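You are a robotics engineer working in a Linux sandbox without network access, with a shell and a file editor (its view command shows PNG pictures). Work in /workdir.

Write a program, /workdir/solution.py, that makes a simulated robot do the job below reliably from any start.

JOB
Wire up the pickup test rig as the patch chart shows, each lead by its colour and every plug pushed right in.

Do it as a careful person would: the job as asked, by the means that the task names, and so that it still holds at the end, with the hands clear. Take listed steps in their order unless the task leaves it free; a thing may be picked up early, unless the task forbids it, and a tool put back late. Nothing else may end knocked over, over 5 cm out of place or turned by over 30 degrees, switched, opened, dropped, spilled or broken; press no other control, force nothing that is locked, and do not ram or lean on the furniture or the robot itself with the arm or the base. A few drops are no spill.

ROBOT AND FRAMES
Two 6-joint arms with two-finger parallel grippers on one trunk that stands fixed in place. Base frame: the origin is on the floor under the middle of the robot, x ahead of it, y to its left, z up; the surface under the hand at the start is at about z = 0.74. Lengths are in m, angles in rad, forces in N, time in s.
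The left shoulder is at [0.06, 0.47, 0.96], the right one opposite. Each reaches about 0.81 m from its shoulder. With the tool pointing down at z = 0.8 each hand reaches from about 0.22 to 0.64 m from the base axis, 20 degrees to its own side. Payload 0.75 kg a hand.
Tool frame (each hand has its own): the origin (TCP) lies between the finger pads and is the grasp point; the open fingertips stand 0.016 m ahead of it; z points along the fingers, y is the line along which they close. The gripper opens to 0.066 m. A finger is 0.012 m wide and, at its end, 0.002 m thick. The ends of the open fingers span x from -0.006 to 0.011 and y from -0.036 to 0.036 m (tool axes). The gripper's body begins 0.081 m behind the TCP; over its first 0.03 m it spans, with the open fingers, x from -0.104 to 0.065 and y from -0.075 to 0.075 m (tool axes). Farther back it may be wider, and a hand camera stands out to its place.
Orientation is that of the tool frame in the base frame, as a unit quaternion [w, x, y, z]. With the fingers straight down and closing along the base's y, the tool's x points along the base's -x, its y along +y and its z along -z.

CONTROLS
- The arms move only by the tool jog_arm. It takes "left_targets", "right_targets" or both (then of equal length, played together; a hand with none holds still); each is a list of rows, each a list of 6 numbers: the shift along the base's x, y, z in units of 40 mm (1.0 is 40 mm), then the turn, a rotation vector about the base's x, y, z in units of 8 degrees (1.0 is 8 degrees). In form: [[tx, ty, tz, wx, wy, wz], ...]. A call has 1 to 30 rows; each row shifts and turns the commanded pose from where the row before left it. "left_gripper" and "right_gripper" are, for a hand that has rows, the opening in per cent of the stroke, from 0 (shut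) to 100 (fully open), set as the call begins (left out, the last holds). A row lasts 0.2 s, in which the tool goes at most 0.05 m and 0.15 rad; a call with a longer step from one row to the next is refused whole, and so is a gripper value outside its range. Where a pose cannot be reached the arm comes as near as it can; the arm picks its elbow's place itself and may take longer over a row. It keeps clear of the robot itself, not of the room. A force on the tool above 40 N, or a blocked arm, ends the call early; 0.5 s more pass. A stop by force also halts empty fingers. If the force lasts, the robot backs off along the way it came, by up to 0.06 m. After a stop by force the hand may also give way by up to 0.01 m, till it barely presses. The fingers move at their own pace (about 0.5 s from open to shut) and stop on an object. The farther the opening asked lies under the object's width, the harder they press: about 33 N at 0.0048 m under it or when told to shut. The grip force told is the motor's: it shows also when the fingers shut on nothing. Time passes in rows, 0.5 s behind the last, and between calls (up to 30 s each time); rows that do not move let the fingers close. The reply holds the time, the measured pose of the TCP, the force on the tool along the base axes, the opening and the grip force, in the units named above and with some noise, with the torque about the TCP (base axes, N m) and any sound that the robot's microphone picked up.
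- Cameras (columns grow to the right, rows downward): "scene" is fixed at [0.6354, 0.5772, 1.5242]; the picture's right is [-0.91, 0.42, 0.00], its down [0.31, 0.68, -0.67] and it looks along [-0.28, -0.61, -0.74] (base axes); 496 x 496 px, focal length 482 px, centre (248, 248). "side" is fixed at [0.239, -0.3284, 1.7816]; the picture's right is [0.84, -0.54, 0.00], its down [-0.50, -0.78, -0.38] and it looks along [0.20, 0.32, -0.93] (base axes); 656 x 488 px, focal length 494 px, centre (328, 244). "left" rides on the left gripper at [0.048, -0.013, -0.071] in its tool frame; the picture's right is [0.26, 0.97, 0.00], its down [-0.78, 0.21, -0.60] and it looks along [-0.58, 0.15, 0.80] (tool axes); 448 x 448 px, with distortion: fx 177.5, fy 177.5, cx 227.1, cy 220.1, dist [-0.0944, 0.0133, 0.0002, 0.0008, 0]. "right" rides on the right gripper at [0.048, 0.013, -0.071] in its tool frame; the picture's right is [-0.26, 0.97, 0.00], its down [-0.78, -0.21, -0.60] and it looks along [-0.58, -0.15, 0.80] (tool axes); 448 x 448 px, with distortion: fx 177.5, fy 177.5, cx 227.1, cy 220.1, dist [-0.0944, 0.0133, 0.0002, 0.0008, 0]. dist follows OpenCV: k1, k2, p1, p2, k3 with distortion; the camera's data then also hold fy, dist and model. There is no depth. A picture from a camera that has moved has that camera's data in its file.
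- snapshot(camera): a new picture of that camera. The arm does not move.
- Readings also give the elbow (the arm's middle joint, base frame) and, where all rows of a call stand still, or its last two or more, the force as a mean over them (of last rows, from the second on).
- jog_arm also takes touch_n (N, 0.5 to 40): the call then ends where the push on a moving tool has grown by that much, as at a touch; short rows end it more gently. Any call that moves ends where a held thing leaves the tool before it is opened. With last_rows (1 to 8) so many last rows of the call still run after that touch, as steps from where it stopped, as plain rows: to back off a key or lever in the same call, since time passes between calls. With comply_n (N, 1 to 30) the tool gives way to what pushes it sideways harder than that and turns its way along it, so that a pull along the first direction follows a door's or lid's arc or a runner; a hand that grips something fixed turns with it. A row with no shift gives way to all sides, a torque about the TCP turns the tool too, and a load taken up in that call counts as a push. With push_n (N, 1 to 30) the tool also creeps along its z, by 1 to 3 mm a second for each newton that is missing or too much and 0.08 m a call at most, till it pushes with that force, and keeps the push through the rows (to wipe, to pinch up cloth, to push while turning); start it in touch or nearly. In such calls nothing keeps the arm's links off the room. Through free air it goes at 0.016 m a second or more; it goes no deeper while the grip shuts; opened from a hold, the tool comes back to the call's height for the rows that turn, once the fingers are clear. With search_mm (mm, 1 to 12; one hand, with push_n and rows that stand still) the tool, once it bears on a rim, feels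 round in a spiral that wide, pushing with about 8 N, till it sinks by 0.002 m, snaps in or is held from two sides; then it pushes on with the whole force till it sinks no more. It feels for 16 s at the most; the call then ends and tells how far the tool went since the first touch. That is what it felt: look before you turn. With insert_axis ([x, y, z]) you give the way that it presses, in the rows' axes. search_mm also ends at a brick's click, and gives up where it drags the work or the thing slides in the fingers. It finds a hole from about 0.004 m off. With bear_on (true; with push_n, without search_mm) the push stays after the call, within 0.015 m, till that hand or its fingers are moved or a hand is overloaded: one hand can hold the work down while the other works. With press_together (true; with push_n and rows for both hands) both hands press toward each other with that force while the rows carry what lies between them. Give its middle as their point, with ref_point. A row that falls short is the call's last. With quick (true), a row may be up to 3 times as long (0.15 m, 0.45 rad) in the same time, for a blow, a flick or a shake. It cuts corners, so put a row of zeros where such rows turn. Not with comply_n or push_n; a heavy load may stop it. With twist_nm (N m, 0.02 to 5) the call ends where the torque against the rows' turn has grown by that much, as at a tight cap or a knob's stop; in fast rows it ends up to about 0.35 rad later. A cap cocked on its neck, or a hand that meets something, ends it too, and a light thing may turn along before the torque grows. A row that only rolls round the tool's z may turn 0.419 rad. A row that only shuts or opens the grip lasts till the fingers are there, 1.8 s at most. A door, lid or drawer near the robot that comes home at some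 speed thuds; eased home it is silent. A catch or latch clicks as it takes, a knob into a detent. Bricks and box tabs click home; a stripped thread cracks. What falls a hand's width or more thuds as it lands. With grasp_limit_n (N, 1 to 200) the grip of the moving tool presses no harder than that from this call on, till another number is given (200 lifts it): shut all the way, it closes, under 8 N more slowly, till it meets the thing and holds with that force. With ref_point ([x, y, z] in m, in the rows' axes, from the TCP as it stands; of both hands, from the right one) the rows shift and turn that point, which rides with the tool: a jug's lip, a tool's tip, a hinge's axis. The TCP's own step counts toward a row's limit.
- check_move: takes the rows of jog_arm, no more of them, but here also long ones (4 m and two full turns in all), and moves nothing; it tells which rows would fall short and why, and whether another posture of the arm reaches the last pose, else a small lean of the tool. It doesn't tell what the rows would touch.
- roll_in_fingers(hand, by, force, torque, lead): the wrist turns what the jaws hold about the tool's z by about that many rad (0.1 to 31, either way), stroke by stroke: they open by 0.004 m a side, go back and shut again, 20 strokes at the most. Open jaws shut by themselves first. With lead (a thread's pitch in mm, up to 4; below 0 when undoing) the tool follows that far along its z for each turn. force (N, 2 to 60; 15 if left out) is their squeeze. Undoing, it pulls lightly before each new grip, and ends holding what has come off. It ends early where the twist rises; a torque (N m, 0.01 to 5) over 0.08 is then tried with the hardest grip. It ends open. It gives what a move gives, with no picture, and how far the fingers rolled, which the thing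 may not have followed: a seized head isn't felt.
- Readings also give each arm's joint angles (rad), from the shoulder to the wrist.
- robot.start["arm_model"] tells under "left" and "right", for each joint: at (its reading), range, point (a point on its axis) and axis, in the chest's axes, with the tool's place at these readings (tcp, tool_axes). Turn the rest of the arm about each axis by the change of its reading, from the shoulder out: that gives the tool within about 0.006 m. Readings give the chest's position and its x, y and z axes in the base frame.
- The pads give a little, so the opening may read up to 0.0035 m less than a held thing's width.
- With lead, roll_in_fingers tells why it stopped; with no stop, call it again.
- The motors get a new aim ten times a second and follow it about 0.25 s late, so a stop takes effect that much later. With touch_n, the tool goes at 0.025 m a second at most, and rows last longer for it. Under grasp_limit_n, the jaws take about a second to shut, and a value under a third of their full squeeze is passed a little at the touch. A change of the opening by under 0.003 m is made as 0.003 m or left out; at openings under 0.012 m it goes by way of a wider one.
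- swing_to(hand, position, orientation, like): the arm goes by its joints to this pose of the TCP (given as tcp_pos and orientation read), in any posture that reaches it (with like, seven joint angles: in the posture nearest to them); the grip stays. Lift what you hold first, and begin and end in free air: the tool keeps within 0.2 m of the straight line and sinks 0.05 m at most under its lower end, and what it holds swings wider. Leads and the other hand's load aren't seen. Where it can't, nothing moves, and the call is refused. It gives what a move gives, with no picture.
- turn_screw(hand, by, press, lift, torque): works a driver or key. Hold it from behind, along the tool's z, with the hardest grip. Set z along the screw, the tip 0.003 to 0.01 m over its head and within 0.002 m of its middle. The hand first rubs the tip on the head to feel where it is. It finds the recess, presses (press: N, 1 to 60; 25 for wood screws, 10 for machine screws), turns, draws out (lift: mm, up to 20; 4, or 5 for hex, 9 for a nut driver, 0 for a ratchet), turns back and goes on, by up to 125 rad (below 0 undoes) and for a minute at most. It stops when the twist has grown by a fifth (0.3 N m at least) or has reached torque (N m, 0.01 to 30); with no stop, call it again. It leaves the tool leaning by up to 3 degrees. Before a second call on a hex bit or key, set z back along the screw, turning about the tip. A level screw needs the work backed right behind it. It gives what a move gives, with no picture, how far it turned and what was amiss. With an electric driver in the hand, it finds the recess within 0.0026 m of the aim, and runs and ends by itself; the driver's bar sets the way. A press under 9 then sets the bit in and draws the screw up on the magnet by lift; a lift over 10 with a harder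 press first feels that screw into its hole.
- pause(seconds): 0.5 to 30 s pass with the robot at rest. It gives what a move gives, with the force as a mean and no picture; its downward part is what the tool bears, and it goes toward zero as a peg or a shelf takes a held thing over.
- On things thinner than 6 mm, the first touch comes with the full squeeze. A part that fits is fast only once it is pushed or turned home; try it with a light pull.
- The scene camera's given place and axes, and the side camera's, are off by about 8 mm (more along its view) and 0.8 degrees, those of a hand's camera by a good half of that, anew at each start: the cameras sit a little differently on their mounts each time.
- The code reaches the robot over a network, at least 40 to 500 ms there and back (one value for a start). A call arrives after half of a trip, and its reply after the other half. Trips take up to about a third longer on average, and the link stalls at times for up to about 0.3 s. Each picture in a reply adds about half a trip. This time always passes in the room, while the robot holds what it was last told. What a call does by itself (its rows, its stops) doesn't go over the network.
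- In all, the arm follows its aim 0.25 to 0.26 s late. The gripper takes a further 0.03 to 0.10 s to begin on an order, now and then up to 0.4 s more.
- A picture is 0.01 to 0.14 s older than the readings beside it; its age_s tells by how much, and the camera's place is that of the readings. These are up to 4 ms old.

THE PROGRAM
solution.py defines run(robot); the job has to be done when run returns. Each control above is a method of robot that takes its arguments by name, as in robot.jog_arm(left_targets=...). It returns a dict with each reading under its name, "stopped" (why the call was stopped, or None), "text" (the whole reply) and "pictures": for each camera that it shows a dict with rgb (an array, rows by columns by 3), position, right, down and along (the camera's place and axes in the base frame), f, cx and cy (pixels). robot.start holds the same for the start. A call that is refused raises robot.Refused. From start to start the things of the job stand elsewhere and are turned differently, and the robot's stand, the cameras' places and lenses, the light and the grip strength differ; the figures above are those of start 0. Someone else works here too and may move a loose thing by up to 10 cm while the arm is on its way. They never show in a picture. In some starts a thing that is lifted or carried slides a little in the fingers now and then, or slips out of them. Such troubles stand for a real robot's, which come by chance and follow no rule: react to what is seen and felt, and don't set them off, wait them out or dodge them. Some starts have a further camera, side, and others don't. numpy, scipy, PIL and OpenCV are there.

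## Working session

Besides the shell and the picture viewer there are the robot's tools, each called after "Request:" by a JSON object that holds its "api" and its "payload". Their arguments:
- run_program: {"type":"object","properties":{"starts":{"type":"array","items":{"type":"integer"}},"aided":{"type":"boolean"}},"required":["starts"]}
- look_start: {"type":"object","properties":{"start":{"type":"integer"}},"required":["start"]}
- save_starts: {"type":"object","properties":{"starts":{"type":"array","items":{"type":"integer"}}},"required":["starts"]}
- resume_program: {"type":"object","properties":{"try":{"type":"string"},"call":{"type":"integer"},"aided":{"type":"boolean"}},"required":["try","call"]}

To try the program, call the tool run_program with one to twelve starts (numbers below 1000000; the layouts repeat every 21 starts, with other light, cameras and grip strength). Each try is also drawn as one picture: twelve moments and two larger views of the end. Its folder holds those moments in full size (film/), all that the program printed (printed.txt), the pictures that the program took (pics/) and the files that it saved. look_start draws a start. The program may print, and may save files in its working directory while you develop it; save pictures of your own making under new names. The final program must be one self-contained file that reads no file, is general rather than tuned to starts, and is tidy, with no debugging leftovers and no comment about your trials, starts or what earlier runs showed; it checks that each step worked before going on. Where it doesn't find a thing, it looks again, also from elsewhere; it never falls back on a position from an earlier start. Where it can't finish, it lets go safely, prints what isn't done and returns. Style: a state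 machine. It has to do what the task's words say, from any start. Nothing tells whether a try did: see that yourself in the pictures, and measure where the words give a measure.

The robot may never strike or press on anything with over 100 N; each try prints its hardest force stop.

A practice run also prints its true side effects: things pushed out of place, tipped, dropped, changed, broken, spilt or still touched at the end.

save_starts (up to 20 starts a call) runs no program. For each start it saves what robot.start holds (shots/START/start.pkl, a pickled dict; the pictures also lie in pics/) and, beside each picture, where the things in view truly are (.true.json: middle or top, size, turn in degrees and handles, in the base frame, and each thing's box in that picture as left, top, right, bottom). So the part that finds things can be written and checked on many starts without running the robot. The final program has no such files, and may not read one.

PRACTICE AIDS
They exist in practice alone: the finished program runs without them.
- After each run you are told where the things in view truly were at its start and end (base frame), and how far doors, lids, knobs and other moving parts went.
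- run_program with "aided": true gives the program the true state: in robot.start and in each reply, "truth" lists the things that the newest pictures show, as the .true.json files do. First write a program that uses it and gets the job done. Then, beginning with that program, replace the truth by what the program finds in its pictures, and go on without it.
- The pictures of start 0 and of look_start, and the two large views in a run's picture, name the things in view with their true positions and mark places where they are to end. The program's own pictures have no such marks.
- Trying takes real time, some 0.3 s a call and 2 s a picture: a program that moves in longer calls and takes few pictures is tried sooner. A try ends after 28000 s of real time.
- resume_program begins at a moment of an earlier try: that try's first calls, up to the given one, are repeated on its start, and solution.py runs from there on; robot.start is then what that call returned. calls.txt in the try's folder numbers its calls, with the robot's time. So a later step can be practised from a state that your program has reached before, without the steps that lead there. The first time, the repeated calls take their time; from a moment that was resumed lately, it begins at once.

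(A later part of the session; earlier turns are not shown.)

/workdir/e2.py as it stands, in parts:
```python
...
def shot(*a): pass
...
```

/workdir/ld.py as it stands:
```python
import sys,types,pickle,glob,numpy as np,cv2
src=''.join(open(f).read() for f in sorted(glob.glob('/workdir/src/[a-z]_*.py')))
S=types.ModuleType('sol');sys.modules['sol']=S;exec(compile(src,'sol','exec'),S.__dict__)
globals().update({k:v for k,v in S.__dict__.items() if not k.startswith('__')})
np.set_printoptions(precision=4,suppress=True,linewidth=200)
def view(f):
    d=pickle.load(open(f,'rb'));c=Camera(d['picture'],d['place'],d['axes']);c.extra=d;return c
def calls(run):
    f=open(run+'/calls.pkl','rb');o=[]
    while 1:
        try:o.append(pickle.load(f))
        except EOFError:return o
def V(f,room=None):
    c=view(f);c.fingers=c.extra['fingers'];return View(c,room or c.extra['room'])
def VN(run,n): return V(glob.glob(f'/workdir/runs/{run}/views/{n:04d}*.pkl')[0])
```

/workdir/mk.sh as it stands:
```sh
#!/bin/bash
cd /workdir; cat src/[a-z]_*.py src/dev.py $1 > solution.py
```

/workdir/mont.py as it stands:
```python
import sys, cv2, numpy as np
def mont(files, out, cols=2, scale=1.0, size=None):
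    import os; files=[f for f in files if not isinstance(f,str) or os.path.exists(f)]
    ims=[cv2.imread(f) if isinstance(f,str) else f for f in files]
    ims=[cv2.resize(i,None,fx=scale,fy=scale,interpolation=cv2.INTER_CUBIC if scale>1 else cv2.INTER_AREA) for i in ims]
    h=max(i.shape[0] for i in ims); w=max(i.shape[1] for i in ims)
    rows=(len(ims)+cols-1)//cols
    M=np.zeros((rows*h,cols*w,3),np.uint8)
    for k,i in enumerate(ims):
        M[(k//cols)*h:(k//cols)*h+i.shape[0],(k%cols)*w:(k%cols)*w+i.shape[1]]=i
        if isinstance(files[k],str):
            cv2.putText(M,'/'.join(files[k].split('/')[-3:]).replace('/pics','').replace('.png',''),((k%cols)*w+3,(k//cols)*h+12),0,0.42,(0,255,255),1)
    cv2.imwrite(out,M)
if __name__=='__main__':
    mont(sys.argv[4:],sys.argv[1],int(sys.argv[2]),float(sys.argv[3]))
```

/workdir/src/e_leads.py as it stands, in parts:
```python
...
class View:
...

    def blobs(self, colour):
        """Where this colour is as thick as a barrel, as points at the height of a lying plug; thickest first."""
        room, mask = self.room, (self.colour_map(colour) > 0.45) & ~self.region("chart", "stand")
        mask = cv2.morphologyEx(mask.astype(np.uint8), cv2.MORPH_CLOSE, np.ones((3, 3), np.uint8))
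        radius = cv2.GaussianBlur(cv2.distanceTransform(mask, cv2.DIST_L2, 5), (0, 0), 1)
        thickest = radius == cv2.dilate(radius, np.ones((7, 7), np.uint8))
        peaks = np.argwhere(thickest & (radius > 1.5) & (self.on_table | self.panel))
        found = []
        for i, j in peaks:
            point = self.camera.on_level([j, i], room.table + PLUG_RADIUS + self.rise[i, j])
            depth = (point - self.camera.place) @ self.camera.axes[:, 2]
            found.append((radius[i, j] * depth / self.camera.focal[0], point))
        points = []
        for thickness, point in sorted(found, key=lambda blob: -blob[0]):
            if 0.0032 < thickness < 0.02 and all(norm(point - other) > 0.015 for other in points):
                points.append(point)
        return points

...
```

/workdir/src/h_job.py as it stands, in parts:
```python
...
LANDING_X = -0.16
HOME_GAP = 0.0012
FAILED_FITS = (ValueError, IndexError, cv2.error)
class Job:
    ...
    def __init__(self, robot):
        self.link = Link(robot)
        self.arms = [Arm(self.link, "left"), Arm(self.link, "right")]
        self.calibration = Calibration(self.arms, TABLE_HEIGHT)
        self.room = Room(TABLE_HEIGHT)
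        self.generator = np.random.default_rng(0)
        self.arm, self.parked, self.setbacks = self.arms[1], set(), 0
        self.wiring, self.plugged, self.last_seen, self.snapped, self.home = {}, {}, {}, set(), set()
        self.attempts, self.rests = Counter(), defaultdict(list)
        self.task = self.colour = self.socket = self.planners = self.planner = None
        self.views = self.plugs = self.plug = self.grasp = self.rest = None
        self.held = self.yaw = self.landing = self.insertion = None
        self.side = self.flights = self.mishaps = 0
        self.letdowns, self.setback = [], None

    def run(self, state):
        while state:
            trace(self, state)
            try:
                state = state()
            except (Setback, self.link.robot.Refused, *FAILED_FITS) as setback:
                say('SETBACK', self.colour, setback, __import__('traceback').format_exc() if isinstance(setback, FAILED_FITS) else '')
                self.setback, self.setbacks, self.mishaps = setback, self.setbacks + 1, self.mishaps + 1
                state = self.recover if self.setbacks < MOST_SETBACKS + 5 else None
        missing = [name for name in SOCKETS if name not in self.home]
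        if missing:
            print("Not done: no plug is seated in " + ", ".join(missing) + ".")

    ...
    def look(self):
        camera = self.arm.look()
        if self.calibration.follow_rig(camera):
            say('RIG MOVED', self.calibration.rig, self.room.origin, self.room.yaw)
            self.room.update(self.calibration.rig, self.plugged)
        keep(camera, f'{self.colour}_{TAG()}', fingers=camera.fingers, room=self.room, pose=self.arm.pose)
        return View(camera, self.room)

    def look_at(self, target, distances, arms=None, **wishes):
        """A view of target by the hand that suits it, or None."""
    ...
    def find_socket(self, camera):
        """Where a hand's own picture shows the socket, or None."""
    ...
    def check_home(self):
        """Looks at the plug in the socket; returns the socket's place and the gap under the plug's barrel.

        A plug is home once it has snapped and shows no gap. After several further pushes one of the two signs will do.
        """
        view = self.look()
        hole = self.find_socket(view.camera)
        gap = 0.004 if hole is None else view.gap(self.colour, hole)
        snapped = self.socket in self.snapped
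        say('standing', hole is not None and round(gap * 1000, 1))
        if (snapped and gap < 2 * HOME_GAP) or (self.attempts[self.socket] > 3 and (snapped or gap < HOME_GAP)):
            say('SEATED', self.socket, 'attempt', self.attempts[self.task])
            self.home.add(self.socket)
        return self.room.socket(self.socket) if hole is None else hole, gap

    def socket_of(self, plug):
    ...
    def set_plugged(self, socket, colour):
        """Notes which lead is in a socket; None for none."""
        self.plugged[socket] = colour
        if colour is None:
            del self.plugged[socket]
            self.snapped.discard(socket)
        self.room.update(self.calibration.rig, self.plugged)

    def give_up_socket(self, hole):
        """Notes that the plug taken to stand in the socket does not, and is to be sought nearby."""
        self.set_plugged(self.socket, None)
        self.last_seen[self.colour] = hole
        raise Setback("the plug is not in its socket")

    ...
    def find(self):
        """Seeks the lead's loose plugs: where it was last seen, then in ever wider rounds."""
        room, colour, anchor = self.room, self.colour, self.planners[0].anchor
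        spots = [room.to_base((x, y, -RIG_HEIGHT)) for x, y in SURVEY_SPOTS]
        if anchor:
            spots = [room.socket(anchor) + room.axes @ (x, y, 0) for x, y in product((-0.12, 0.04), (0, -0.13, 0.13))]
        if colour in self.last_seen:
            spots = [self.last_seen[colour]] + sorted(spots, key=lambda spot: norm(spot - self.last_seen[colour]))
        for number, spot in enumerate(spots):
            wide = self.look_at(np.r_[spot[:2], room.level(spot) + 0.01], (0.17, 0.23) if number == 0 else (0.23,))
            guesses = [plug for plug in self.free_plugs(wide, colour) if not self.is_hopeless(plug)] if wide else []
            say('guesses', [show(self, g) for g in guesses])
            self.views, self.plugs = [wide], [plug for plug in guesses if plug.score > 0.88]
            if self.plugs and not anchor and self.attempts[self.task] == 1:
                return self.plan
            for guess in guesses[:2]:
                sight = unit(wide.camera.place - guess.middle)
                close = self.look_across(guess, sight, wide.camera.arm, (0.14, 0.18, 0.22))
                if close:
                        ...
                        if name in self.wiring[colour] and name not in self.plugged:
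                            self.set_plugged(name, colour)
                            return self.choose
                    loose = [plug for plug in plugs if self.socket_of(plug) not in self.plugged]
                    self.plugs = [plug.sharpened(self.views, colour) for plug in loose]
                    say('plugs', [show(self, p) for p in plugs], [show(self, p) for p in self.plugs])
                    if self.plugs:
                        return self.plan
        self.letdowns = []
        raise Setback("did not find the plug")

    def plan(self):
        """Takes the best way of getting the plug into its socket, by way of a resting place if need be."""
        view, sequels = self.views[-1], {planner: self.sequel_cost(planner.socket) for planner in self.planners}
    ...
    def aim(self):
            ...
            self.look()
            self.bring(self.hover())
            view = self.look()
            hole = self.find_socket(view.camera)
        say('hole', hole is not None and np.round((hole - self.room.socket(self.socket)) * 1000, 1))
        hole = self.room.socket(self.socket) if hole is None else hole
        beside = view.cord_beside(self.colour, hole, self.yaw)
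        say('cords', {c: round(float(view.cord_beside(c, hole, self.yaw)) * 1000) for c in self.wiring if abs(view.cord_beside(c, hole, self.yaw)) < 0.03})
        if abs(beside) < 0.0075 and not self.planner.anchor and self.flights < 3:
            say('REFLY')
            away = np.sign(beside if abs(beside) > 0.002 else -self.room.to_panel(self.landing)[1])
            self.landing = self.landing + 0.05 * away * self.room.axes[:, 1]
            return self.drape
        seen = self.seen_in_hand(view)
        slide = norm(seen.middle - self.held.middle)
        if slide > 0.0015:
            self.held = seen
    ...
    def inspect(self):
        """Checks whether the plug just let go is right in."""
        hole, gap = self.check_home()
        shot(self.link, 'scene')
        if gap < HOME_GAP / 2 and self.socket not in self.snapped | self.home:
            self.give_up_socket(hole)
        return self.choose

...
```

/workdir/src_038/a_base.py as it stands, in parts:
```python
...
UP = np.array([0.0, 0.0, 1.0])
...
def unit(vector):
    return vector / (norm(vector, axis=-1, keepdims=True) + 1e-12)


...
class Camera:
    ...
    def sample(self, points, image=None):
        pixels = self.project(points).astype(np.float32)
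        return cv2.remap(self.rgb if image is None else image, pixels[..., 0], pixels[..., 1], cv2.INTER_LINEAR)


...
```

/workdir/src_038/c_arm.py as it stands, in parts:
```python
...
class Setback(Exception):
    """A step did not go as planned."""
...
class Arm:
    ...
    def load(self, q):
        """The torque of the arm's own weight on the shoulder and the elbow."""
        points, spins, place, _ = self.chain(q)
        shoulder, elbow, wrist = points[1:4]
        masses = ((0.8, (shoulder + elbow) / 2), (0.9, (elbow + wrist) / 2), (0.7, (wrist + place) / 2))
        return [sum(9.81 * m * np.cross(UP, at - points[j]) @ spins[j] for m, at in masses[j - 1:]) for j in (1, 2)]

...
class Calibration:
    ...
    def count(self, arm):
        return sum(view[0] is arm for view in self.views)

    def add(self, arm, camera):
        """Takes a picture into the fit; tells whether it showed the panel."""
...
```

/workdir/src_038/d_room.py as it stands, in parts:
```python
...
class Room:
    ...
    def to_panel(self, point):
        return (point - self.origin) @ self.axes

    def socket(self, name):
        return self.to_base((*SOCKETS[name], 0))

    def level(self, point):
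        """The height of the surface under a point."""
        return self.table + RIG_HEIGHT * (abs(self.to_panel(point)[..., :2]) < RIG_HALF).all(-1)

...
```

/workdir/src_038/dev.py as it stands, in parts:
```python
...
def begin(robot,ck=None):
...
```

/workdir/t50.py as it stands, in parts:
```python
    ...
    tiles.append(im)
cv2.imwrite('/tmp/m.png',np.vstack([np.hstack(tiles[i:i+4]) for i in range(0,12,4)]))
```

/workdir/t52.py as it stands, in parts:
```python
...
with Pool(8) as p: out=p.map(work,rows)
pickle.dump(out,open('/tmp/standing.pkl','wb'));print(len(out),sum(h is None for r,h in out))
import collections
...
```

```bash
cd /workdir && cat > t53.py <<'E'
from ld import *
from scipy.ndimage import map_coordinates
from mont import mont
S.say=lambda *a:None
out=pickle.load(open('/tmp/standing.pkl','rb'))
def patch(v,hole,us,hs):
    cam=v.camera
    side=unit(np.cross(cam.place-hole,UP))
    return cam.sample(hole+us[None,:,None]*side+hs[:,None,None]*UP,v.rgb.astype(np.float32))
def feats(v,hole):
    p=np.log(patch(v,hole,np.linspace(-0.009,0.009,37),np.linspace(0.007,0.021,15))+5)
    g=abs(p[:,3:]-p[:,:-3]).max(-1)
    e=np.median(g,0)
    edge=min(e[2:8].max(),e[-8:-2].max())
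    core=p[:,11:26]
    along=np.percentile(abs(core-np.median(core,0)).max(-1).mean(1),60)
    return round(float(edge),2),round(float(along),2)
res=[];ims=[]
for r,h in out:
    if r[1]=='white' or r[3]=='STUCK':
        v=V(r[0]);res.append((*feats(v,h),r[1],r[0][5:16],r[0].split('/')[-1][:4],r[2],r[3],r[4],patch(v,h,np.linspace(-0.014,0.014,100),np.linspace(0.035,-0.005,143))))
res.sort(key=lambda x:x[0]-x[1])
for x in res[:20]:
    print(x[:-1]); im=np.clip(x[-1],0,255).astype(np.uint8)[...,::-1].copy(); im=cv2.resize(im,None,fx=1.5,fy=1.5); cv2.putText(im,x[3][-2:]+'/'+x[4],(2,12),0,0.45,(0,255,255),1); ims.append(im)
mont(ims,'/tmp/m.png',10,1)
print(len(res))
E
timeout 500 python3 t53.py 2>&1 | tail -40
```

```text
(0.04, 0.55, 'white', '039_start68', '0149', 'SWITCH 2', 'STUCK', '3.5')
(0.01, 0.49, 'white', '037_start43', '0201', 'MIDDLE', 'STUCK', '2.5')
(0.02, 0.41, 'white', '039_start63', '0296', 'MIDDLE', 'STUCK', '0.5')
(0.03, 0.4, 'white', '039_start61', '0203', 'MIDDLE', 'STUCK', '0.7')
(0.13, 0.33, 'white', '039_start60', '0153', 'SWITCH 2', 'STUCK', '2.8')
(0.07, 0.08, 'red', '039_start57', '0121', 'SWITCH 1', 'STUCK', '0.5')
(0.1, 0.1, 'white', '037_start33', '0203', 'SWITCH 2', 'STUCK', '5.0')
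(0.1, 0.09, 'white', '037_start34', '0166', 'SWITCH 2', 'SNAP', '1.7')
(0.15, 0.11, 'white', '037_start41', '0144', 'SWITCH 2', 'SNAP', '0.7')
(0.14, 0.1, 'white', '037_start36', '0191', 'SWITCH 2', 'SNAP', '2.5')
(0.15, 0.1, 'white', '037_start40', '0156', 'SWITCH 2', 'SNAP', '0.5')
(0.13, 0.07, 'white', '037_start43', '0148', 'SWITCH 2', 'STUCK', '3.3')
(0.16, 0.1, 'white', '039_start65', '0143', 'SWITCH 2', 'SNAP', '0.5')
(0.14, 0.08, 'white', '037_start37', '0180', 'SWITCH 2', 'STUCK', '3.5')
(0.15, 0.08, 'white', '037_start44', '0167', 'SWITCH 2', 'STUCK', '3.0')
(0.13, 0.06, 'white', '037_start42', '0147', 'SWITCH 2', 'STUCK', '4.8')
(0.16, 0.09, 'white', '037_start42', '0161', 'SWITCH 2', 'SNAP', '0')
(0.13, 0.06, 'white', '039_start57', '0242', 'MIDDLE', 'STUCK', '6.2')
(0.16, 0.09, 'white', '039_start64', '0174', 'SWITCH 2', 'STUCK', '1.5')
(0.15, 0.07, 'white', '039_start60', '0288', 'SWITCH 2', 'STUCK', '4.8')
165
```

View /tmp/m.png

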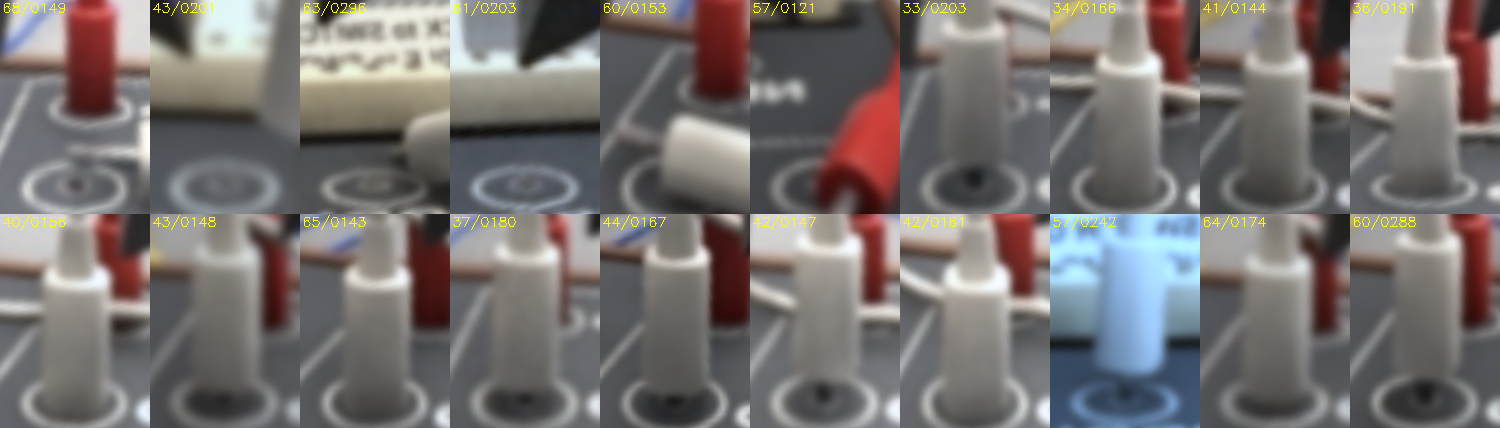

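```bash
cd /workdir && python3 - <<'E'
import re
p='src/e_leads.py';s=open(p).read()
s=s.replace('''    def blobs(self, colour):
''','''    def shows_barrel(self, colour, hole):
        """Whether a barrel stands over a socket: two upright edges, with little change from bottom to top between."""
        side = unit(np.cross(self.camera.place - hole, UP))
        across, heights = np.linspace(-0.009, 0.009, 37)[:, None], np.linspace(0.007, 0.021, 15)[:, None, None]
        patch = np.log(self.camera.sample(hole + across * side + heights * UP, self.rgb.astype(np.float32)) + 5)
        steps, core = np.median(abs(patch[:, 3:] - patch[:, :-3]).max(-1), axis=0), patch[:, 11:26]
        change = np.percentile(abs(core - np.median(core, axis=0)).max(-1).mean(1), 60)
        say('barrel', round(float(min(steps[2:8].max(), steps[-8:-2].max()) - change), 2))
        return min(steps[2:8].max(), steps[-8:-2].max()) - change > (-0.1 if colour == "white" else 0.1)

    def blobs(self, colour):
''',1)
open(p,'w').write(s)
E
cat > t54.py <<'E'
from ld import *
import re
got=[]
S.say=lambda *a:got.append(a[1])
out=pickle.load(open('/tmp/standing.pkl','rb'))
res=[]
for r,h in out:
    if r[1]!='white':
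        v=V(r[0]);v.shows_barrel(r[1],h);res.append((got[-1],r[1],r[0][5:16],r[0].split('/')[-1][:4],r[2],r[3],r[4]))
for x in sorted(res)[:8]: print(x)
o=[]
for d in sorted(glob.glob('runs/03[79]_start*')):
    for l in open(d+'/log.txt'):
        m=re.match(r'\[(\d+)\] == aim (\w+)',l)
        if m: c=m.group(2)
        m=re.match(r'\[(\d+)\] cords (\{.+\})',l)
        if m and c in eval(m.group(2)): o.append(eval(m.group(2))[c])
print(sorted(o,key=abs))
for n in (873,876,878):
    v=VN('039_start60',n);print(n,v.room.to_panel(np.vstack(v.camera.fingers)).min(0),np.round(v.room.to_panel(v.camera.extra['pose'][0]),3))
C=calls('runs/039_start60')
for c in C[873:880]:
    n,name,k,r=c
    if name=='jog_arm':
        h='right' if 'right_targets' in k else 'left'
        print(n,h,np.round(np.cumsum(np.array(k[h+'_targets'])[:,2])*0.04,3), r[h+'_tcp_pos'],r[h+'_force'])
E
timeout 500 python3 t54.py 2>&1 | tail -40; grep -n "LOOP_REACH =" src/*.py
```

```text
(-0.0, 'red', '039_start57', '0121', 'SWITCH 1', 'STUCK', '0.5')
(0.11, 'green', '037_start43', '0435', 'VOLUME IN', 'SNAP', '0')
(0.13, 'green', '037_start34', '0396', 'VOLUME IN', 'SNAP', '0')
(0.14, 'purple', '037_start43', '0492', 'METER', 'SNAP', '0')
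(0.15, 'green', '039_start59', '0476', 'VOLUME IN', 'SNAP', '0')
(0.15, 'green', '039_start62', '0391', 'VOLUME IN', 'SNAP', '0')
(0.15, 'green', '039_start64', '0361', 'VOLUME IN', 'STUCK', '5.0')
(0.16, 'green', '037_start35', '0390', 'VOLUME IN', 'SNAP', '0.3')
[0, 0, 1, -1, -2, -3, 4, -4, -5, 6, -7, 8, 8, 8, -10, 10, 10, 11, -11, 12, 13, -13, 13, 13, 14, 14, 15, 16, 16, -16, 17, 17, -18, 18, -18, -19, -20, 21, -21, -22, 22, -23, 24, -25, 26, -26, 27, 27, 28, 28, 28, 29, -29]
873 [-0.1492  0.0628  0.1059] [-0.063  0.083  0.137]
876 [-0.059  -0.1404  0.1182] [-0.005 -0.063  0.143]
878 [-0.0692 -0.0425  0.1012] [-0.002  0.023  0.126]
874 left [0.024 0.027 0.03  0.035 0.04  0.046 0.051 0.057 0.062 0.068 0.074 0.08  0.086 0.091 0.098 0.104 0.11  0.116 0.116] [0.3006, 0.4214, 1.0376] [7.5, -2.7, 2.4]
875 right [-0.016 -0.026 -0.036 -0.046 -0.055 -0.065 -0.074 -0.084 -0.093 -0.102 -0.112 -0.112] [0.5281, -0.1917, 0.9261] [-11.3, -5.9, -0.7]
877 right [0.001 0.002 0.003 0.005 0.006 0.006] [0.5254, -0.0964, 0.9088] [-15.4, -24.3, -11.0]
879 right [ 0.043  0.041  0.039  0.038  0.036  0.035 -0.01  -0.01 ] [0.5023, -0.0938, 0.8934] [-7.4, -6.6, -1.1]
880 right [0.03 0.03] [0.5295, -0.0997, 0.9092] [-5.7, -6.8, -5.6]
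src/d_room.py:26:LOOP_REACH = 0.125
```

```bash
cd /workdir && python3 - <<'E'
p='src/e_leads.py';s=open(p).read()
s=s.replace('''(-0.1 if colour == "white" else 0.1)''','''(-0.1 if colour == "white" else 0.05)''',1)
open(p,'w').write(s)
p='src/h_job.py';s=open(p).read()
def rep(a,b):
    global s
    assert s.count(a)==1,(s.count(a),a)
    s=s.replace(a,b)
rep('''        """Looks at the plug in the socket; returns the socket's place and the gap under the plug's barrel.

        A plug is home once it has snapped and shows no gap. After several further pushes one of the two signs will do.
        """
        view = self.look()
        hole = self.find_socket(view.camera)
        gap = 0.004 if hole is None else view.gap(self.colour, hole)
        snapped = self.socket in self.snapped
        say('standing', hole is not None and round(gap * 1000, 1))
        if (snapped and gap < 2 * HOME_GAP) or (self.attempts[self.socket] > 3 and (snapped or gap < HOME_GAP)):
            say('SEATED', self.socket, 'attempt', self.attempts[self.task])
            self.home.add(self.socket)
        return self.room.socket(self.socket) if hole is None else hole, gap
''','''        """Looks at the socket; returns its place, the gap under the plug's barrel, and whether it looks empty.

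        A plug is home once it has snapped and shows no gap. After several further pushes one of the two signs will do.
        """
        view = self.look()
        hole = self.find_socket(view.camera)
        gap = 0.004 if hole is None else view.gap(self.colour, hole)
        empty = hole is not None and not view.shows_barrel(self.colour, hole)
        snapped = self.socket in self.snapped
        flush = not empty and gap < (WHITE_GAP if snapped and self.colour == "white" else HOME_GAP)
        say('standing', hole is not None and round(gap * 1000, 1))
        if (snapped and flush) or (self.attempts[self.socket] > 3 and (snapped or flush)):
            say('SEATED', self.socket, 'attempt', self.attempts[self.task])
            self.home.add(self.socket)
        return self.room.socket(self.socket) if hole is None else hole, gap, empty
''')
rep("HOME_GAP = 0.0012","HOME_GAP, WHITE_GAP = 0.0009, 0.0024")
rep('''        hole, gap = self.check_home()
        shot(self.link, 'scene')
        if gap < HOME_GAP / 2 and self.socket not in self.snapped | self.home:
            self.give_up_socket(hole)
''','''        hole, _, empty = self.check_home()
        shot(self.link, 'scene')
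        if empty and self.socket not in self.snapped:
            self.doubted[self.colour] = self.socket
            self.give_up_socket(hole)
''')
rep('''        hole, gap = self.check_home()
        if self.socket in self.home:''','''        hole, gap, _ = self.check_home()
        if self.socket in self.home:''')
rep('''        self.attempts, self.rests = Counter(), defaultdict(list)
''','''        self.attempts, self.rests, self.doubted = Counter(), defaultdict(list), {}
''')
rep('''        self.letdowns = []
        raise Setback("did not find the plug")
''','''        self.letdowns = []
        if colour in self.doubted:
            self.set_plugged(self.doubted[colour], colour)
        raise Setback("did not find the plug")
''')
rep('''        """Seeks the lead's loose plugs: where it was last seen, then in ever wider rounds."""
''','''        """Seeks the lead's loose plugs: where it was last seen, then in ever wider rounds.

        A plug that shows nowhere is felt for in the socket that only looked empty.
        """
''')
rep('''            wide = self.look_at(np.r_[spot[:2], room.level(spot) + 0.01], (0.17, 0.23) if number == 0 else (0.23,))
''','''            distances = (0.17, 0.23) if number == 0 else (0.27 if room.level(spot) > room.table else 0.23,)
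            wide = self.look_at(np.r_[spot[:2], room.level(spot) + 0.01], distances)
''')
rep('''        self.plugged[socket] = colour
        if colour is None:''','''        self.plugged[socket] = colour
        self.doubted.pop(colour, None)
        if colour is None:''')
rep("abs(beside) < 0.0075","abs(beside) < 0.0115")
open(p,'w').write(s)
E
grep -n "HOME_GAP\|doubted" src/*.py | cut -c1-170; grep -n "class Approach" -A45 src/g_plans.py | cut -d- -f2- | cut -c1-140; grep -n "def insertion" -A28 src/g_plans.py | cut -d- -f2- | cut -c1-140;  grep -v checkpoint runs/039_start60/log.txt | awk -F'[][]' '$2>=304 && $2<=362' | grep -v "== \(rec\|cho\|ins\|rel\|plan\|take\)\|places\|sequels"| cut -c1-170
```

```text
src/h_job.py:14:HOME_GAP, WHITE_GAP = 0.0009, 0.0024
src/h_job.py:29:        self.attempts, self.rests, self.doubted = Counter(), defaultdict(list), {}
src/h_job.py:187:        flush = not empty and gap < (WHITE_GAP if snapped and self.colour == "white" else HOME_GAP)
src/h_job.py:202:        self.doubted.pop(colour, None)
src/h_job.py:423:        if colour in self.doubted:
src/h_job.py:424:            self.set_plugged(self.doubted[colour], colour)
src/h_job.py:625:            self.doubted[self.colour] = self.socket
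73:    def insertion(self, arm, held, margin=0.001):
        """The cost and the fingers' yaw of the best way to put a held plug into the socket, or None."""
        room, socket, ways, width = self.room, self.socket, [], RELEASE_OPENING / 100 * STROKE
        for turn in rad(np.arange(-90, 121, 7.5)):
            axes = upright(held, room.yaw + turn)
            place = room.socket(socket) - axes @ held.at(PIN_TIP)
            poses = [arm.inverse(place + shift, axes) for shift in (-PIN_LENGTH * UP, HOVER * UP, -0.04 * axes[:, 2])]
            if min(map(arm.slack, poses)) < 0.05 + 10 * margin or np.ptp(poses, axis=0).max() > 0.8:
                continue
            if any(room.clearance(arm, q, width, [socket]) < margin for q in poses):
                continue
            seated = poses[0]
            beside = room.clearance(arm, seated, width, ["rig", socket])
            cost = (0.3 * abs(turn) + 2 * max(0.6 - seated[4], 0) + 2 * max(1.1 - seated[2], 0)
                    + 2 * max(0.3 - arm.slack(seated), 0) + 60 * max(0.012 - beside, 0)
                    + 4 * room.intrusion(arm, seated, width, [socket]))
            ways.append((cost + self.noise(), room.yaw + turn))
        return min(ways, default=None)

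    def grasp_cost(self, grasp, plug, q, view=None):
        """How awkward, tight and crowded a grasp is."""
        room, arm, width = self.room, grasp.arm, grasp.opening / 100 * STROKE
        place, axes = grasp.pose(plug)
        fingers = np.array(list(product((-0.006, 0, 0.006), np.array([-1.25, -1, 1, 1.25]) * width / 2, [0.013])))
        cost = (0.5 * np.arccos(-axes[2, 2]) + 0.5 * abs(plug.axes[2, 1]) + 2 * max(0.3 - arm.slack(q), 0)
                + 60 * max(0.012 - room.clearance(arm, q, width, ["table", "rig"]), 0)
                + 4 * room.intrusion(arm, q, width, [self.anchor]) + 50 * room.snag(arm, q))
        if plug.middle[2] < room.origin[2]:
            cost += 600 * max(0.004 - room.clearance(arm, q, width, ["table"]), 0)
[304] standing 0.5
[304] SEATED SWITCH 2 attempt 2
[304] == find white SWITCH 2 right t 602.2 real 1056 cpu 22 19:35:38
[306] guesses ['<[-127.7  131.6  -36. ] yaw -137 dip -0.0 s 0.96>', '<[-101.4  186.2  -36. ] yaw -26 dip 0.0 s 0.73>']
[308] plugs ['<[-127.6  131.3  -34.3] yaw -137 dip -1.5 s 0.94>'] ['<[-127.7  131.4  -34.6] yaw -136 dip -0.7 s 0.94>']
[308] traced [1.  1.  0.  0.  0.  0.8 1.  1.  0.4 0. ] [array([-75., 184.,   7.])]
[308] plan 81 3.37 <[-127.7  131.4  -34.6] yaw -136 dip -0.7 s 0.94> right tilt -15 z [ 0.3517 -0.0003 -0.9361] rest <[-126.1   96.1  -20.3] yaw -162 dip 40.1 s 0.00>
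[308] == measure white MIDDLE right t 610.6 real 1071 cpu 26 19:35:53
[312] measure <[-124.7  141.   -39.6] yaw -143 dip 7.7 s 0.76> <[-125.1  141.4  -39. ] yaw -141 dip 11.0 s 0.76> shift [-8.8  6.3  2.7] base [np.float64(0.63)]
[312] SETBACK white the plug is not where it was 
[314] == find white MIDDLE right t 626.7 real 1101 cpu 27 19:36:23
[316] guesses ['<[-131.5  148.3  -36. ] yaw -138 dip -0.0 s 0.94>', '<[-50.8 142.3   6. ] yaw -166 dip 0.0 s 0.68>']
[318] plugs ['<[-131.4  147.7  -32.5] yaw -137 dip -11.4 s 0.94>'] ['<[-131.3  147.4  -33.2] yaw -136 dip -10.6 s 0.94>']
[318] traced [0.9 0.9 0.9 0.9 0.9 0.9 0.9 0.7 0.6 0.7] [array([-97., 177., -35.]), array([-86., 175.,   7.]), array([-76., 173.,   7.])]
[318] plan 94 3.64 <[-131.3  147.4  -33.2] yaw -136 dip -10.6 s 0.94> left tilt -15 z [ 0.2345 -0.1178 -0.965 ] rest <[-126.1   96.1  -20.3] yaw -162 dip 40.1 s 0.00>
[318] == measure white MIDDLE right t 632.3 real 1116 cpu 31 19:36:38
[323] measure <[-124.4  143.6  -37.5] yaw -114 dip 0.2 s 0.46> <[-124.7  143.7  -37.7] yaw -116 dip -1.5 s 0.46> shift [-3.  -6.   5.8] base [np.float64(0.53)]
[323] SETBACK white the plug is not where it was 
[325] == find white MIDDLE left t 655.0 real 1163 cpu 31 19:37:26
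[327] guesses ['<[-159.7  172.8  -36. ] yaw -102 dip 0.0 s 0.91>', '<[-149.4  211.   -36. ] yaw 112 dip -0.0 s 0.60>']
[329] plugs ['<[-159.4  173.3  -35.6] yaw -102 dip -0.4 s 0.92>'] ['<[-159.1  173.2  -36.4] yaw -103 dip -0.1 s 0.92>']
[329] traced [0.9 1.  0.6 0.  0.  0.  0.  0.  0.  0. ] [array([-147.,  216.,  -32.])]
[329] plan 122 3.87 <[-159.1  173.2  -36.4] yaw -103 dip -0.1 s 0.92> left tilt 0 z [-0.0003 -0.0016 -1.    ] rest <[-189.8   69.9  -31.8] yaw -102 dip 11.5 s 0.00>
[329] == measure white MIDDLE left t 661.4 real 1176 cpu 34 19:37:38
[331] measure <[-159.3  174.5  -35.4] yaw -103 dip -1.2 s 0.86> <[-159.2  174.5  -36. ] yaw -103 dip -0.6 s 0.86> shift [-1.2  0.4 -0.4] base [np.float64(0.7)]
[331] == pick white MIDDLE left t 667.2 real 1185 cpu 34 19:37:47
[336] close passes 3 miss [ 1.2 -0.6  0.2]
[337] width 0.0112 29.1
[338] == lay_down white MIDDLE left t 678.6 real 1212 cpu 35 19:38:14
[342] == find white MIDDLE left t 686.5 real 1227 cpu 35 19:38:30
[344] guesses ['<[-160.4  109.   -36. ] yaw -61 dip -0.0 s 0.92>']
[346] plugs ['<[-155.   112.7  -45.5] yaw -53 dip -0.2 s 0.85>'] ['<[-154.6  113.   -46.1] yaw -50 dip -0.4 s 0.85>']
[346] traced [0.7 0.8 0.1 0.  0.  0.  0.  0.  0.  0. ] []
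[346] SETBACK white found no way to take the plug 
[348] == find white MIDDLE left t 696.0 real 1246 cpu 37 19:38:49
[350] guesses ['<[-158.9  121.   -36. ] yaw -70 dip 0.0 s 0.91>']
[352] plugs ['<[-158.8  120.   -34.7] yaw -70 dip 0.2 s 0.89>'] ['<[-158.5  120.   -35.3] yaw -70 dip -3.2 s 0.89>']
[352] traced [0.9 0.6 0.  0.  0.  0.  0.  0.  0.  0. ] []
[352] plan 123 5.71 <[-158.5  120.   -35.3] yaw -70 dip -3.2 s 0.89> right tilt 37 z [ 0.5469 -0.3253 -0.7714] rest None
[352] == measure white MIDDLE left t 701.1 real 1256 cpu 39 19:38:59
[358] measure <[-160.5  119.3  -37.8] yaw -55 dip -19.8 s 0.43> <[-159.8  119.6  -38.3] yaw -56 dip -18.7 s 0.43> shift [-0.2  1.3  3. ] base [np.float64(0.68)]
[358] SETBACK white the plug is not where it was 
[360] == find blue MIDDLE right t 727.5 real 1288 cpu 40 19:39:30
```

```bash
cd /workdir && python3 - <<'E'
p='src/h_job.py';s=open(p).read()
def rep(a,b):
    global s
    assert s.count(a)==1,(s.count(a),a)
    s=s.replace(a,b)
rep('''        """Checks whether the plug just let go is right in."""
        hole, _, empty = self.check_home()''','''        """Checks whether the plug just let go is right in. Unless the picture is plain, the fingers will feel for it."""
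        hole, gap, empty = self.check_home()''')
rep("        if empty and self.socket not in self.snapped:\n","        if empty and self.socket not in self.snapped and (gap < HOME_GAP or self.attempts[self.socket]):\n")
rep('''                self.setback, self.setbacks, self.mishaps = setback''','''                print(f"Setback in the step {state.__name__}: {setback}")
                self.setback, self.setbacks, self.mishaps = setback''')
open(p,'w').write(s)
p='src/dev.py';s=open(p).read()
s+="    if not hasattr(job,'doubted'): job.doubted={}\n"
open(p,'w').write(s)
E
cat > e3.py <<'E'
LIMIT=700
def shot(*a): pass
STOP=lambda job,state: state.__name__=='find' and job.colour!='white'
def run(robot): begin(robot,'039_start63/ck/371.pkl')
E
ls runs/039_start63/ck | sort -n | tr '\n' ' ' | cut -c1-400; sed -n '371p' runs/039_start63/calls.txt; grep "^\[371\]" runs/039_start63/log.txt | cut -c1-100; ./mk.sh e3.py; python3 undef.py solution.py
```

```text
35.pkl 37.pkl 46.pkl 58.pkl 59.pkl 63.pkl 74.pkl 87.pkl 88.pkl 89.pkl 137.pkl 141.pkl 156.pkl 157.pkl 158.pkl 172.pkl 184.pkl 185.pkl 189.pkl 214.pkl 229.pkl 240.pkl 243.pkl 254.pkl 255.pkl 256.pkl 298.pkl 313.pkl 314.pkl 316.pkl 341.pkl 363.pkl 371.pkl 389.pkl 401.pkl 402.pkl 406.pkl 417.pkl 431.pkl 432.pkl 433.pkl 448.pkl 459.pkl 460.pkl 464.pkl 469.pkl 483.pkl 495.pkl 496.pkl 497.pkl 514.pkl 52
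371 814.0 s snapshot
[371] == choose white MIDDLE left t 813.8 real 1361 cpu 32 19:40:40
[371] == regrip white MIDDLE left t 813.8 real 1361 cpu 32 19:40:40
undefined set()
self attrs set()
unused ['checkpoint', 'truth'] {'DIAGNOSE'} set()
```

Request:
{"api": "resume_program", "payload": {"try": "039_start63", "call": 371}}

```text
start 63: the program ran to its end; ended at 908 s after 31 calls; force stops 0; side effects: none; picture: runs/040_start63/film.png
truly, at the start (base frame, m): red patch lead middle [0.343, 0.244, 0.743]; red plug middle [0.291, 0.176, 0.746], turned 67.0 degrees; red plug middle [0.328, 0.16, 0.746], turned 66.0 degrees; white patch lead middle [0.425, -0.431, 0.743]; white plug middle [0.394, -0.352, 0.746], turned 98.0 degrees; white plug middle [0.433, -0.346, 0.746], turned 98.0 degrees; blue patch lead middle [0.405, 0.277, 0.743]; blue plug middle [0.372, 0.197, 0.746], turned 82.0 degrees; blue plug middle [0.412, 0.191, 0.746], turned 81.0 degrees; green patch lead middle [0.535, -0.442, 0.743]; green plug middle [0.503, -0.363, 0.746], turned 98.0 degrees; green plug middle [0.543, -0.356, 0.746], turned 99.0 degrees; yellow patch lead middle [0.567, 0.285, 0.743]; yellow plug middle [0.56, 0.2, 0.746], turned 99.0 degrees; yellow plug middle [0.6, 0.206, 0.746], turned 98.0 degrees; purple patch lead middle [0.674, -0.419, 0.743]
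truly, at the end (base frame, m): red patch lead middle [0.471, 0.125, 0.827]; red plug middle [0.426, 0.092, 0.792], turned 25.0 degrees; red plug middle [0.491, 0.08, 0.792], turned 9.0 degrees; white patch lead middle [0.487, 0.006, 0.813]; white plug middle [0.433, 0.055, 0.792], turned -118.0 degrees; white plug middle [0.507, -0.009, 0.795], turned 102.0 degrees; blue patch lead middle [0.405, 0.277, 0.743]; blue plug middle [0.373, 0.197, 0.746], turned 22.0 degrees; blue plug middle [0.412, 0.191, 0.746], turned 103.0 degrees; green patch lead middle [0.535, -0.442, 0.743]; green plug middle [0.503, -0.363, 0.746], turned 162.0 degrees; green plug middle [0.543, -0.356, 0.746], turned 99.0 degrees; yellow patch lead middle [0.567, 0.285, 0.743]; yellow plug middle [0.56, 0.2, 0.746], turned 99.0 degrees; yellow plug middle [0.6, 0.206, 0.746], turned 98.0 degrees; purple patch lead middle [0.674, -0.419, 0.743]
```

```bash
cd /workdir; grep -v checkpoint runs/040_start63/log.txt | cut -c1-140; python3 - <<'E'
import glob,cv2
from mont import mont
ims=[]
for f in sorted(glob.glob('runs/040_start63/views/*standing.png')):
    im=cv2.resize(cv2.imread(f)[90:220,165:295],None,fx=2.4,fy=2.4,interpolation=cv2.INTER_CUBIC);cv2.putText(im,f.split('/')[-1][:4],(3,14),0,0.5,(0,255,255),1);ims.append(im)
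for f in ['runs/039_start63/views/0367_white_find_across.png']+sorted(glob.glob('runs/039_start63/views/037[01]*.png')):
    im=cv2.imread(f)
    if im is not None: ims.append(cv2.resize(im[110:266,150:306],None,fx=2,fy=2,interpolation=cv2.INTER_CUBIC))
mont(ims,'/tmp/m.png',4,1)
E
```

```text
[371] == regrip white MIDDLE left t 813.8 real 0 cpu 1 20:56:06
[374] barrel 0.15
[374] standing 0.3
[377] REGRIP right 0 0.0111
[377] == push white MIDDLE right t 829.8 real 19 cpu 2 20:56:25
[378] push 9 1 0.5 0 at [  0.8  -0.3 -13.3] rot [ 0.8  0.4 -0.7] [10. 11.  3.] False 
[379] push 17 1 0.9 0 at [  0.1  -0.4 -13.7] rot [ 1.5  0.5 -0.5] [10. 11.  7.] False 
[380] push 19 3 1.5 2 at [ -0.5  -0.3 -14. ] rot [ 0.8  0.6 -1. ] [11. 15. 10.] False 
[381] push 20 3 2.3 3 at [ -0.7  -0.1 -14.5] rot [ 0.5  0.5 -1.2] [ 9. 14. 11.] False 
[382] push 22 3 3.3 4 at [ -1.1  -0.3 -15.3] rot [ 0.5  0.2 -0.7] [ 9. 17. 12.] False 
[383] push 24 3 4.5 4 at [ -1.2  -0.4 -15.8] rot [ 0.6  0.  -0.9] [ 8. 19. 13.] False 
[384] == release white MIDDLE right t 860.8 real 98 cpu 2 20:57:44
[384] STUCK MIDDLE attempt 1
[386] == inspect white MIDDLE right t 864.4 real 103 cpu 2 20:57:48
[387] barrel 0.31
[387] standing 0
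[387] == choose white MIDDLE right t 864.4 real 104 cpu 2 20:57:50
[387] == regrip white MIDDLE right t 864.4 real 104 cpu 2 20:57:50
[389] barrel 0.33
[389] standing 0.3
[392] REGRIP right 0 0.0108
[392] == push white MIDDLE right t 872.4 real 113 cpu 3 20:57:59
[393] push 9 1 0.5 0 at [  0.1  -0.1 -13.2] rot [ 0.9  0.5 -0.2] [11. 13.  3.] False 
[394] push 17 1 0.8 0 at [ -1.    0.  -13.3] rot [ 1.   0.7 -0.6] [15. 15.  7.] False 
[395] push 19 3 1.6 2 at [ -1.7   0.1 -13.7] rot [ 0.8  0.3 -0.6] [13. 16.  9.] False 
[396] push 20 3 2.7 3 at [ -1.9  -0.3 -14.4] rot [ 0.6  0.3 -0.7] [12. 18.  9.] False 
[397] push 22 3 3.9 4 at [ -2.   -0.2 -15.5] rot [ 0.6  0.4 -0.9] [10. 20. 10.] False 
[398] push 24 3 4.5 4 at [ -1.9   0.2 -16.4] rot [ 0.3  0.2 -0.7] [ 8. 19. 13.] False 
[399] == release white MIDDLE right t 903.4 real 201 cpu 3 20:59:27
[399] STUCK MIDDLE attempt 2
[401] == inspect white MIDDLE right t 907.1 real 206 cpu 3 20:59:32
[402] barrel 0.31
[402] standing 0.3
[402] == choose white MIDDLE right t 907.1 real 207 cpu 3 20:59:33
[402] == find blue MIDDLE right t 907.1 real 208 cpu 3 20:59:34
```

View /tmp/m.png

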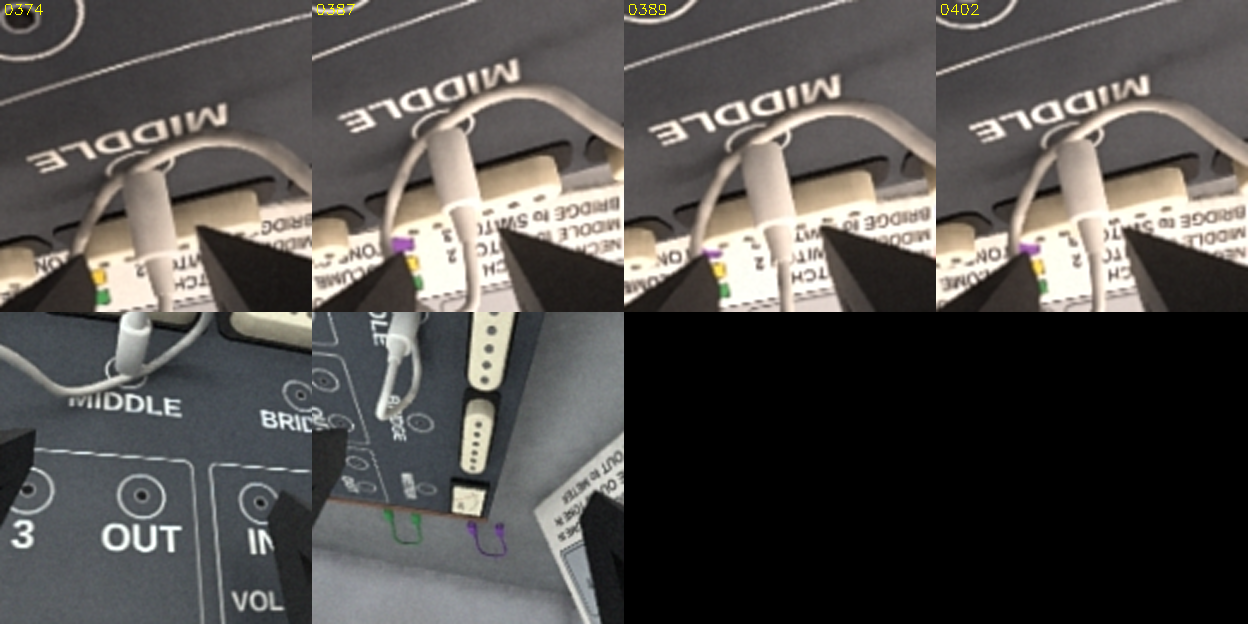

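```bash
cd /workdir && grep -n "    def follow" -A42 src/c_arm.py | cut -d- -f2- | cut -c1-140; grep -n "def resting_places" -A48 src/g_plans.py | cut -d- -f2- | cut -c1-140; grep -n "^TWIST" src/*.py
```

```text
186:    def follow(self, path, again=False, **options):
        """Runs through joint vectors. With again it goes on from the last command, so that a move repeats exactly."""
        if not again:
            self.aim = self.joints
            self.sent = self.command(self.aim, self.lag)
        poses, self.trail = [], [self.aim, *path]
        for goal in path:
            self.head(self.aim, goal)
            poses.append(self.command(goal, self.lag))
        self.send(poses, **options)

    def retrace(self):
        """Goes some way back along the last move."""
        here, trail = self.pose[0], self.trail
        reached = np.argmin([norm(self.forward(q)[0] - here) for q in trail])
        self.follow(trail[reached::-1][:10], still=1)

    def press(self, path, forces, point):
        """Commands each joint vector of path, and as much beyond it as it takes to push with its force at point."""
        poses = []
        for before, goal, force in zip([path[0], *path], path, forces):
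            points, spins = self.chain(goal)[:2]
            self.head(before, goal)
            poses.append(self.command(goal, self.lag + np.cross(spins, point - points) @ force / JOINT_STIFFNESS))
        self.send(poses, still=1)

    def grip(self, opening):
        self.follow([], still=4, opening=opening)
        return self.reading("gripper_width")

    def placed(self, q, place):
        """Joints that put the tool at place with the wrist bent as in q, or None."""
        q = q.copy()
        for _ in range(12):
            error = place - self.forward(q)[0]
            if norm(error) < 2e-4:
                return q
            step = np.linalg.lstsq(self.jacobian(q)[:3, :3], error, rcond=None)[0]
            q[:3] += step / max(1, norm(step) / 0.3)
        return None

    def spaced(self, start, goal, step):
        """Evenly spaced joint vectors from start to goal, the start left out."""
-
342:    def follow_rig(self, camera):
        """Checks the rig's place in a picture that should show it well; tells whether it has moved."""
        expected = self.on_panel(camera)
        near = norm(LINE_POINTS - expected.place, axis=1) < 0.3
        if (expected.sees(LINE_POINTS, 20) & near).sum() < 120 or expected.place[2] < 0.09:
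            return False
        found = track_panel(expected, (), (0.004, 0.01))
        for rig in () if found else search_panel(camera, self.rig[2])[:12:3]:
            found = found or track_panel(self.on_panel(camera, rig), (12, 5), (0.004, 0.02))
        if not found:
            return False
        seen, turn = found[0], camera.axes @ found[0].axes.T
        spot = np.r_[seen.place[:2].clip(-RIG_HALF, RIG_HALF), 0]
        yaw, there = np.arctan2(turn[1, 0], turn[0, 0]), camera.place + turn @ (spot - seen.place)
        if norm((there - self.to_base(spot))[:2]) < 0.004 and abs(yaw - self.rig[3]) < 0.02:
            return False
        self.rig = np.r_[(there - rot_z(yaw) @ spot)[:2], self.rig[2], yaw]
        return True

    def count(self, arm):
        return sum(view[0] is arm for view in self.views)

    def add(self, arm, camera):
        """Takes a picture into the fit; tells whether it showed the panel."""
        known = self.count(arm)
        guesses = [self.rig] if known else search_panel(camera, self.rig[2])[:12:3]
        for rig in guesses:
            reaches = (28, 12, 5) if known < 3 else (12, 5)
            found = track_panel(self.on_panel(camera, rig), reaches, (0.01, 0.06))
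            if found:
                if not self.views:
                    self.rig = rig
                seen, information = found
                weight = np.linalg.cholesky(np.linalg.inv(np.linalg.inv(information) + self.MODEL_NOISE)).T
                self.views.append((arm, camera.joints, seen.place, seen.axes, weight))
                self.fit()
                return True
        return False

    def fit(self):
        def residuals(x):
            turn, errors = rot_z(x[3]), [x[4:] / np.tile(self.SPREAD, len(self.arms)), [(x[2] - self.panel_z) / 0.004]]
            for arm, q, place, axes, weight in self.views:
163:    def resting_places(self, origin, used):
        """Poses in which to leave the plug from origin so that it can be taken for the socket; best first."""
        rated = []
        for cost, place in self.tethered_places(origin) if self.anchor else self.free_places():
            if min(place.at(PIN_TIP)[0], place.at(-0.05)[0]) > 0.25:
                repeats = sum(norm(place.at(-0.04) - other.at(-0.04)) < 0.03 for other in used)
                rated.append((cost + repeats + np.mean([*map(self.effort, self.outcomes(place, origin))]), place))
        say('places', len(rated), [(round(float(c), 1), np.round(self.room.to_panel(p.middle)[:2] * 1000).tolist(), round(np.degrees(wrap(p.
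        return [place for _, place in sorted(rated, key=lambda place: place[0])]

    def rest_for(self, grasp, places, behind):
        """The first of these places that a grasp, so far behind the plug, can reach; with its rank, or None."""
        for rank, place in enumerate(places):
            for rolled, _ in grasp.options(self.room, Plug(place.at(-behind), place.direction)):
                return rank, rolled
        return None

    def indirect_ways(self, handles, view, places):
        """Cost, grasp, rolled plug or piece of cord, and resting place for each way to a better place for a lead."""
        ways = []
        for arm, tilt, flipped, skew in product(self.arms, DETOUR_TILTS, (False, True), (0, *SKEWS)):
            grasp, rests = Grasp(arm, tilt, flipped, skew=skew), {}
            for handle in handles:
                by_cord = isinstance(handle, CordPiece)
                for rolled, q in () if by_cord and skew else grasp.options(self.room, handle, ROLLS[:handle.rolls]):
                    if handle.behind not in rests:
                        rests[handle.behind] = self.rest_for(grasp.skewed(0), places, handle.behind)
                    if rests[handle.behind]:
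                        rank, rest = rests[handle.behind]
                        cost = 1.5 * by_cord + 0.08 * rank + 0.3 * abs(tilt) + 1.3 * abs(skew)
                        ways.append((cost + self.grasp_cost(grasp, rolled, q, view), grasp, rolled, rest))
        return ways


# ---------------------------------------------------------------- putting a plug in

PECKS = np.array([(0, 0), (-1.7, 0), (1.7, 0), (-3.4, 0), (3.4, 0), (0.6, 1.5), (-0.6, -1.5), (5.1, 0), (-5.1, 0),
                  (-1.4, 1.5), (1.4, -1.5), (2.6, 1.5), (-2.6, -1.5)]) / 1000
TWIST = rad(2.5)
PROBES = ((5, 1, 0, 0.0009), (7, 1, 1, 0.0018), (8, 1, 1.5, 0.0025), (9, 1, 2, 0.003), (12, 2, 3, 0.0033))
PUSHES = ((9, 1, 0), (17, 1, 0), (19, 3, 2), (20, 3, 3), (22, 3, 4), (24, 3, 4))


class Insertion:
    """A held plug's way into the socket at hole, with the fingers toward yaw.

    The plug can topple in the fingers, and then binds in the socket. So the hand is kept over centre as it pushes.
    """

src/g_plans.py:201:TWIST = rad(2.5)
```

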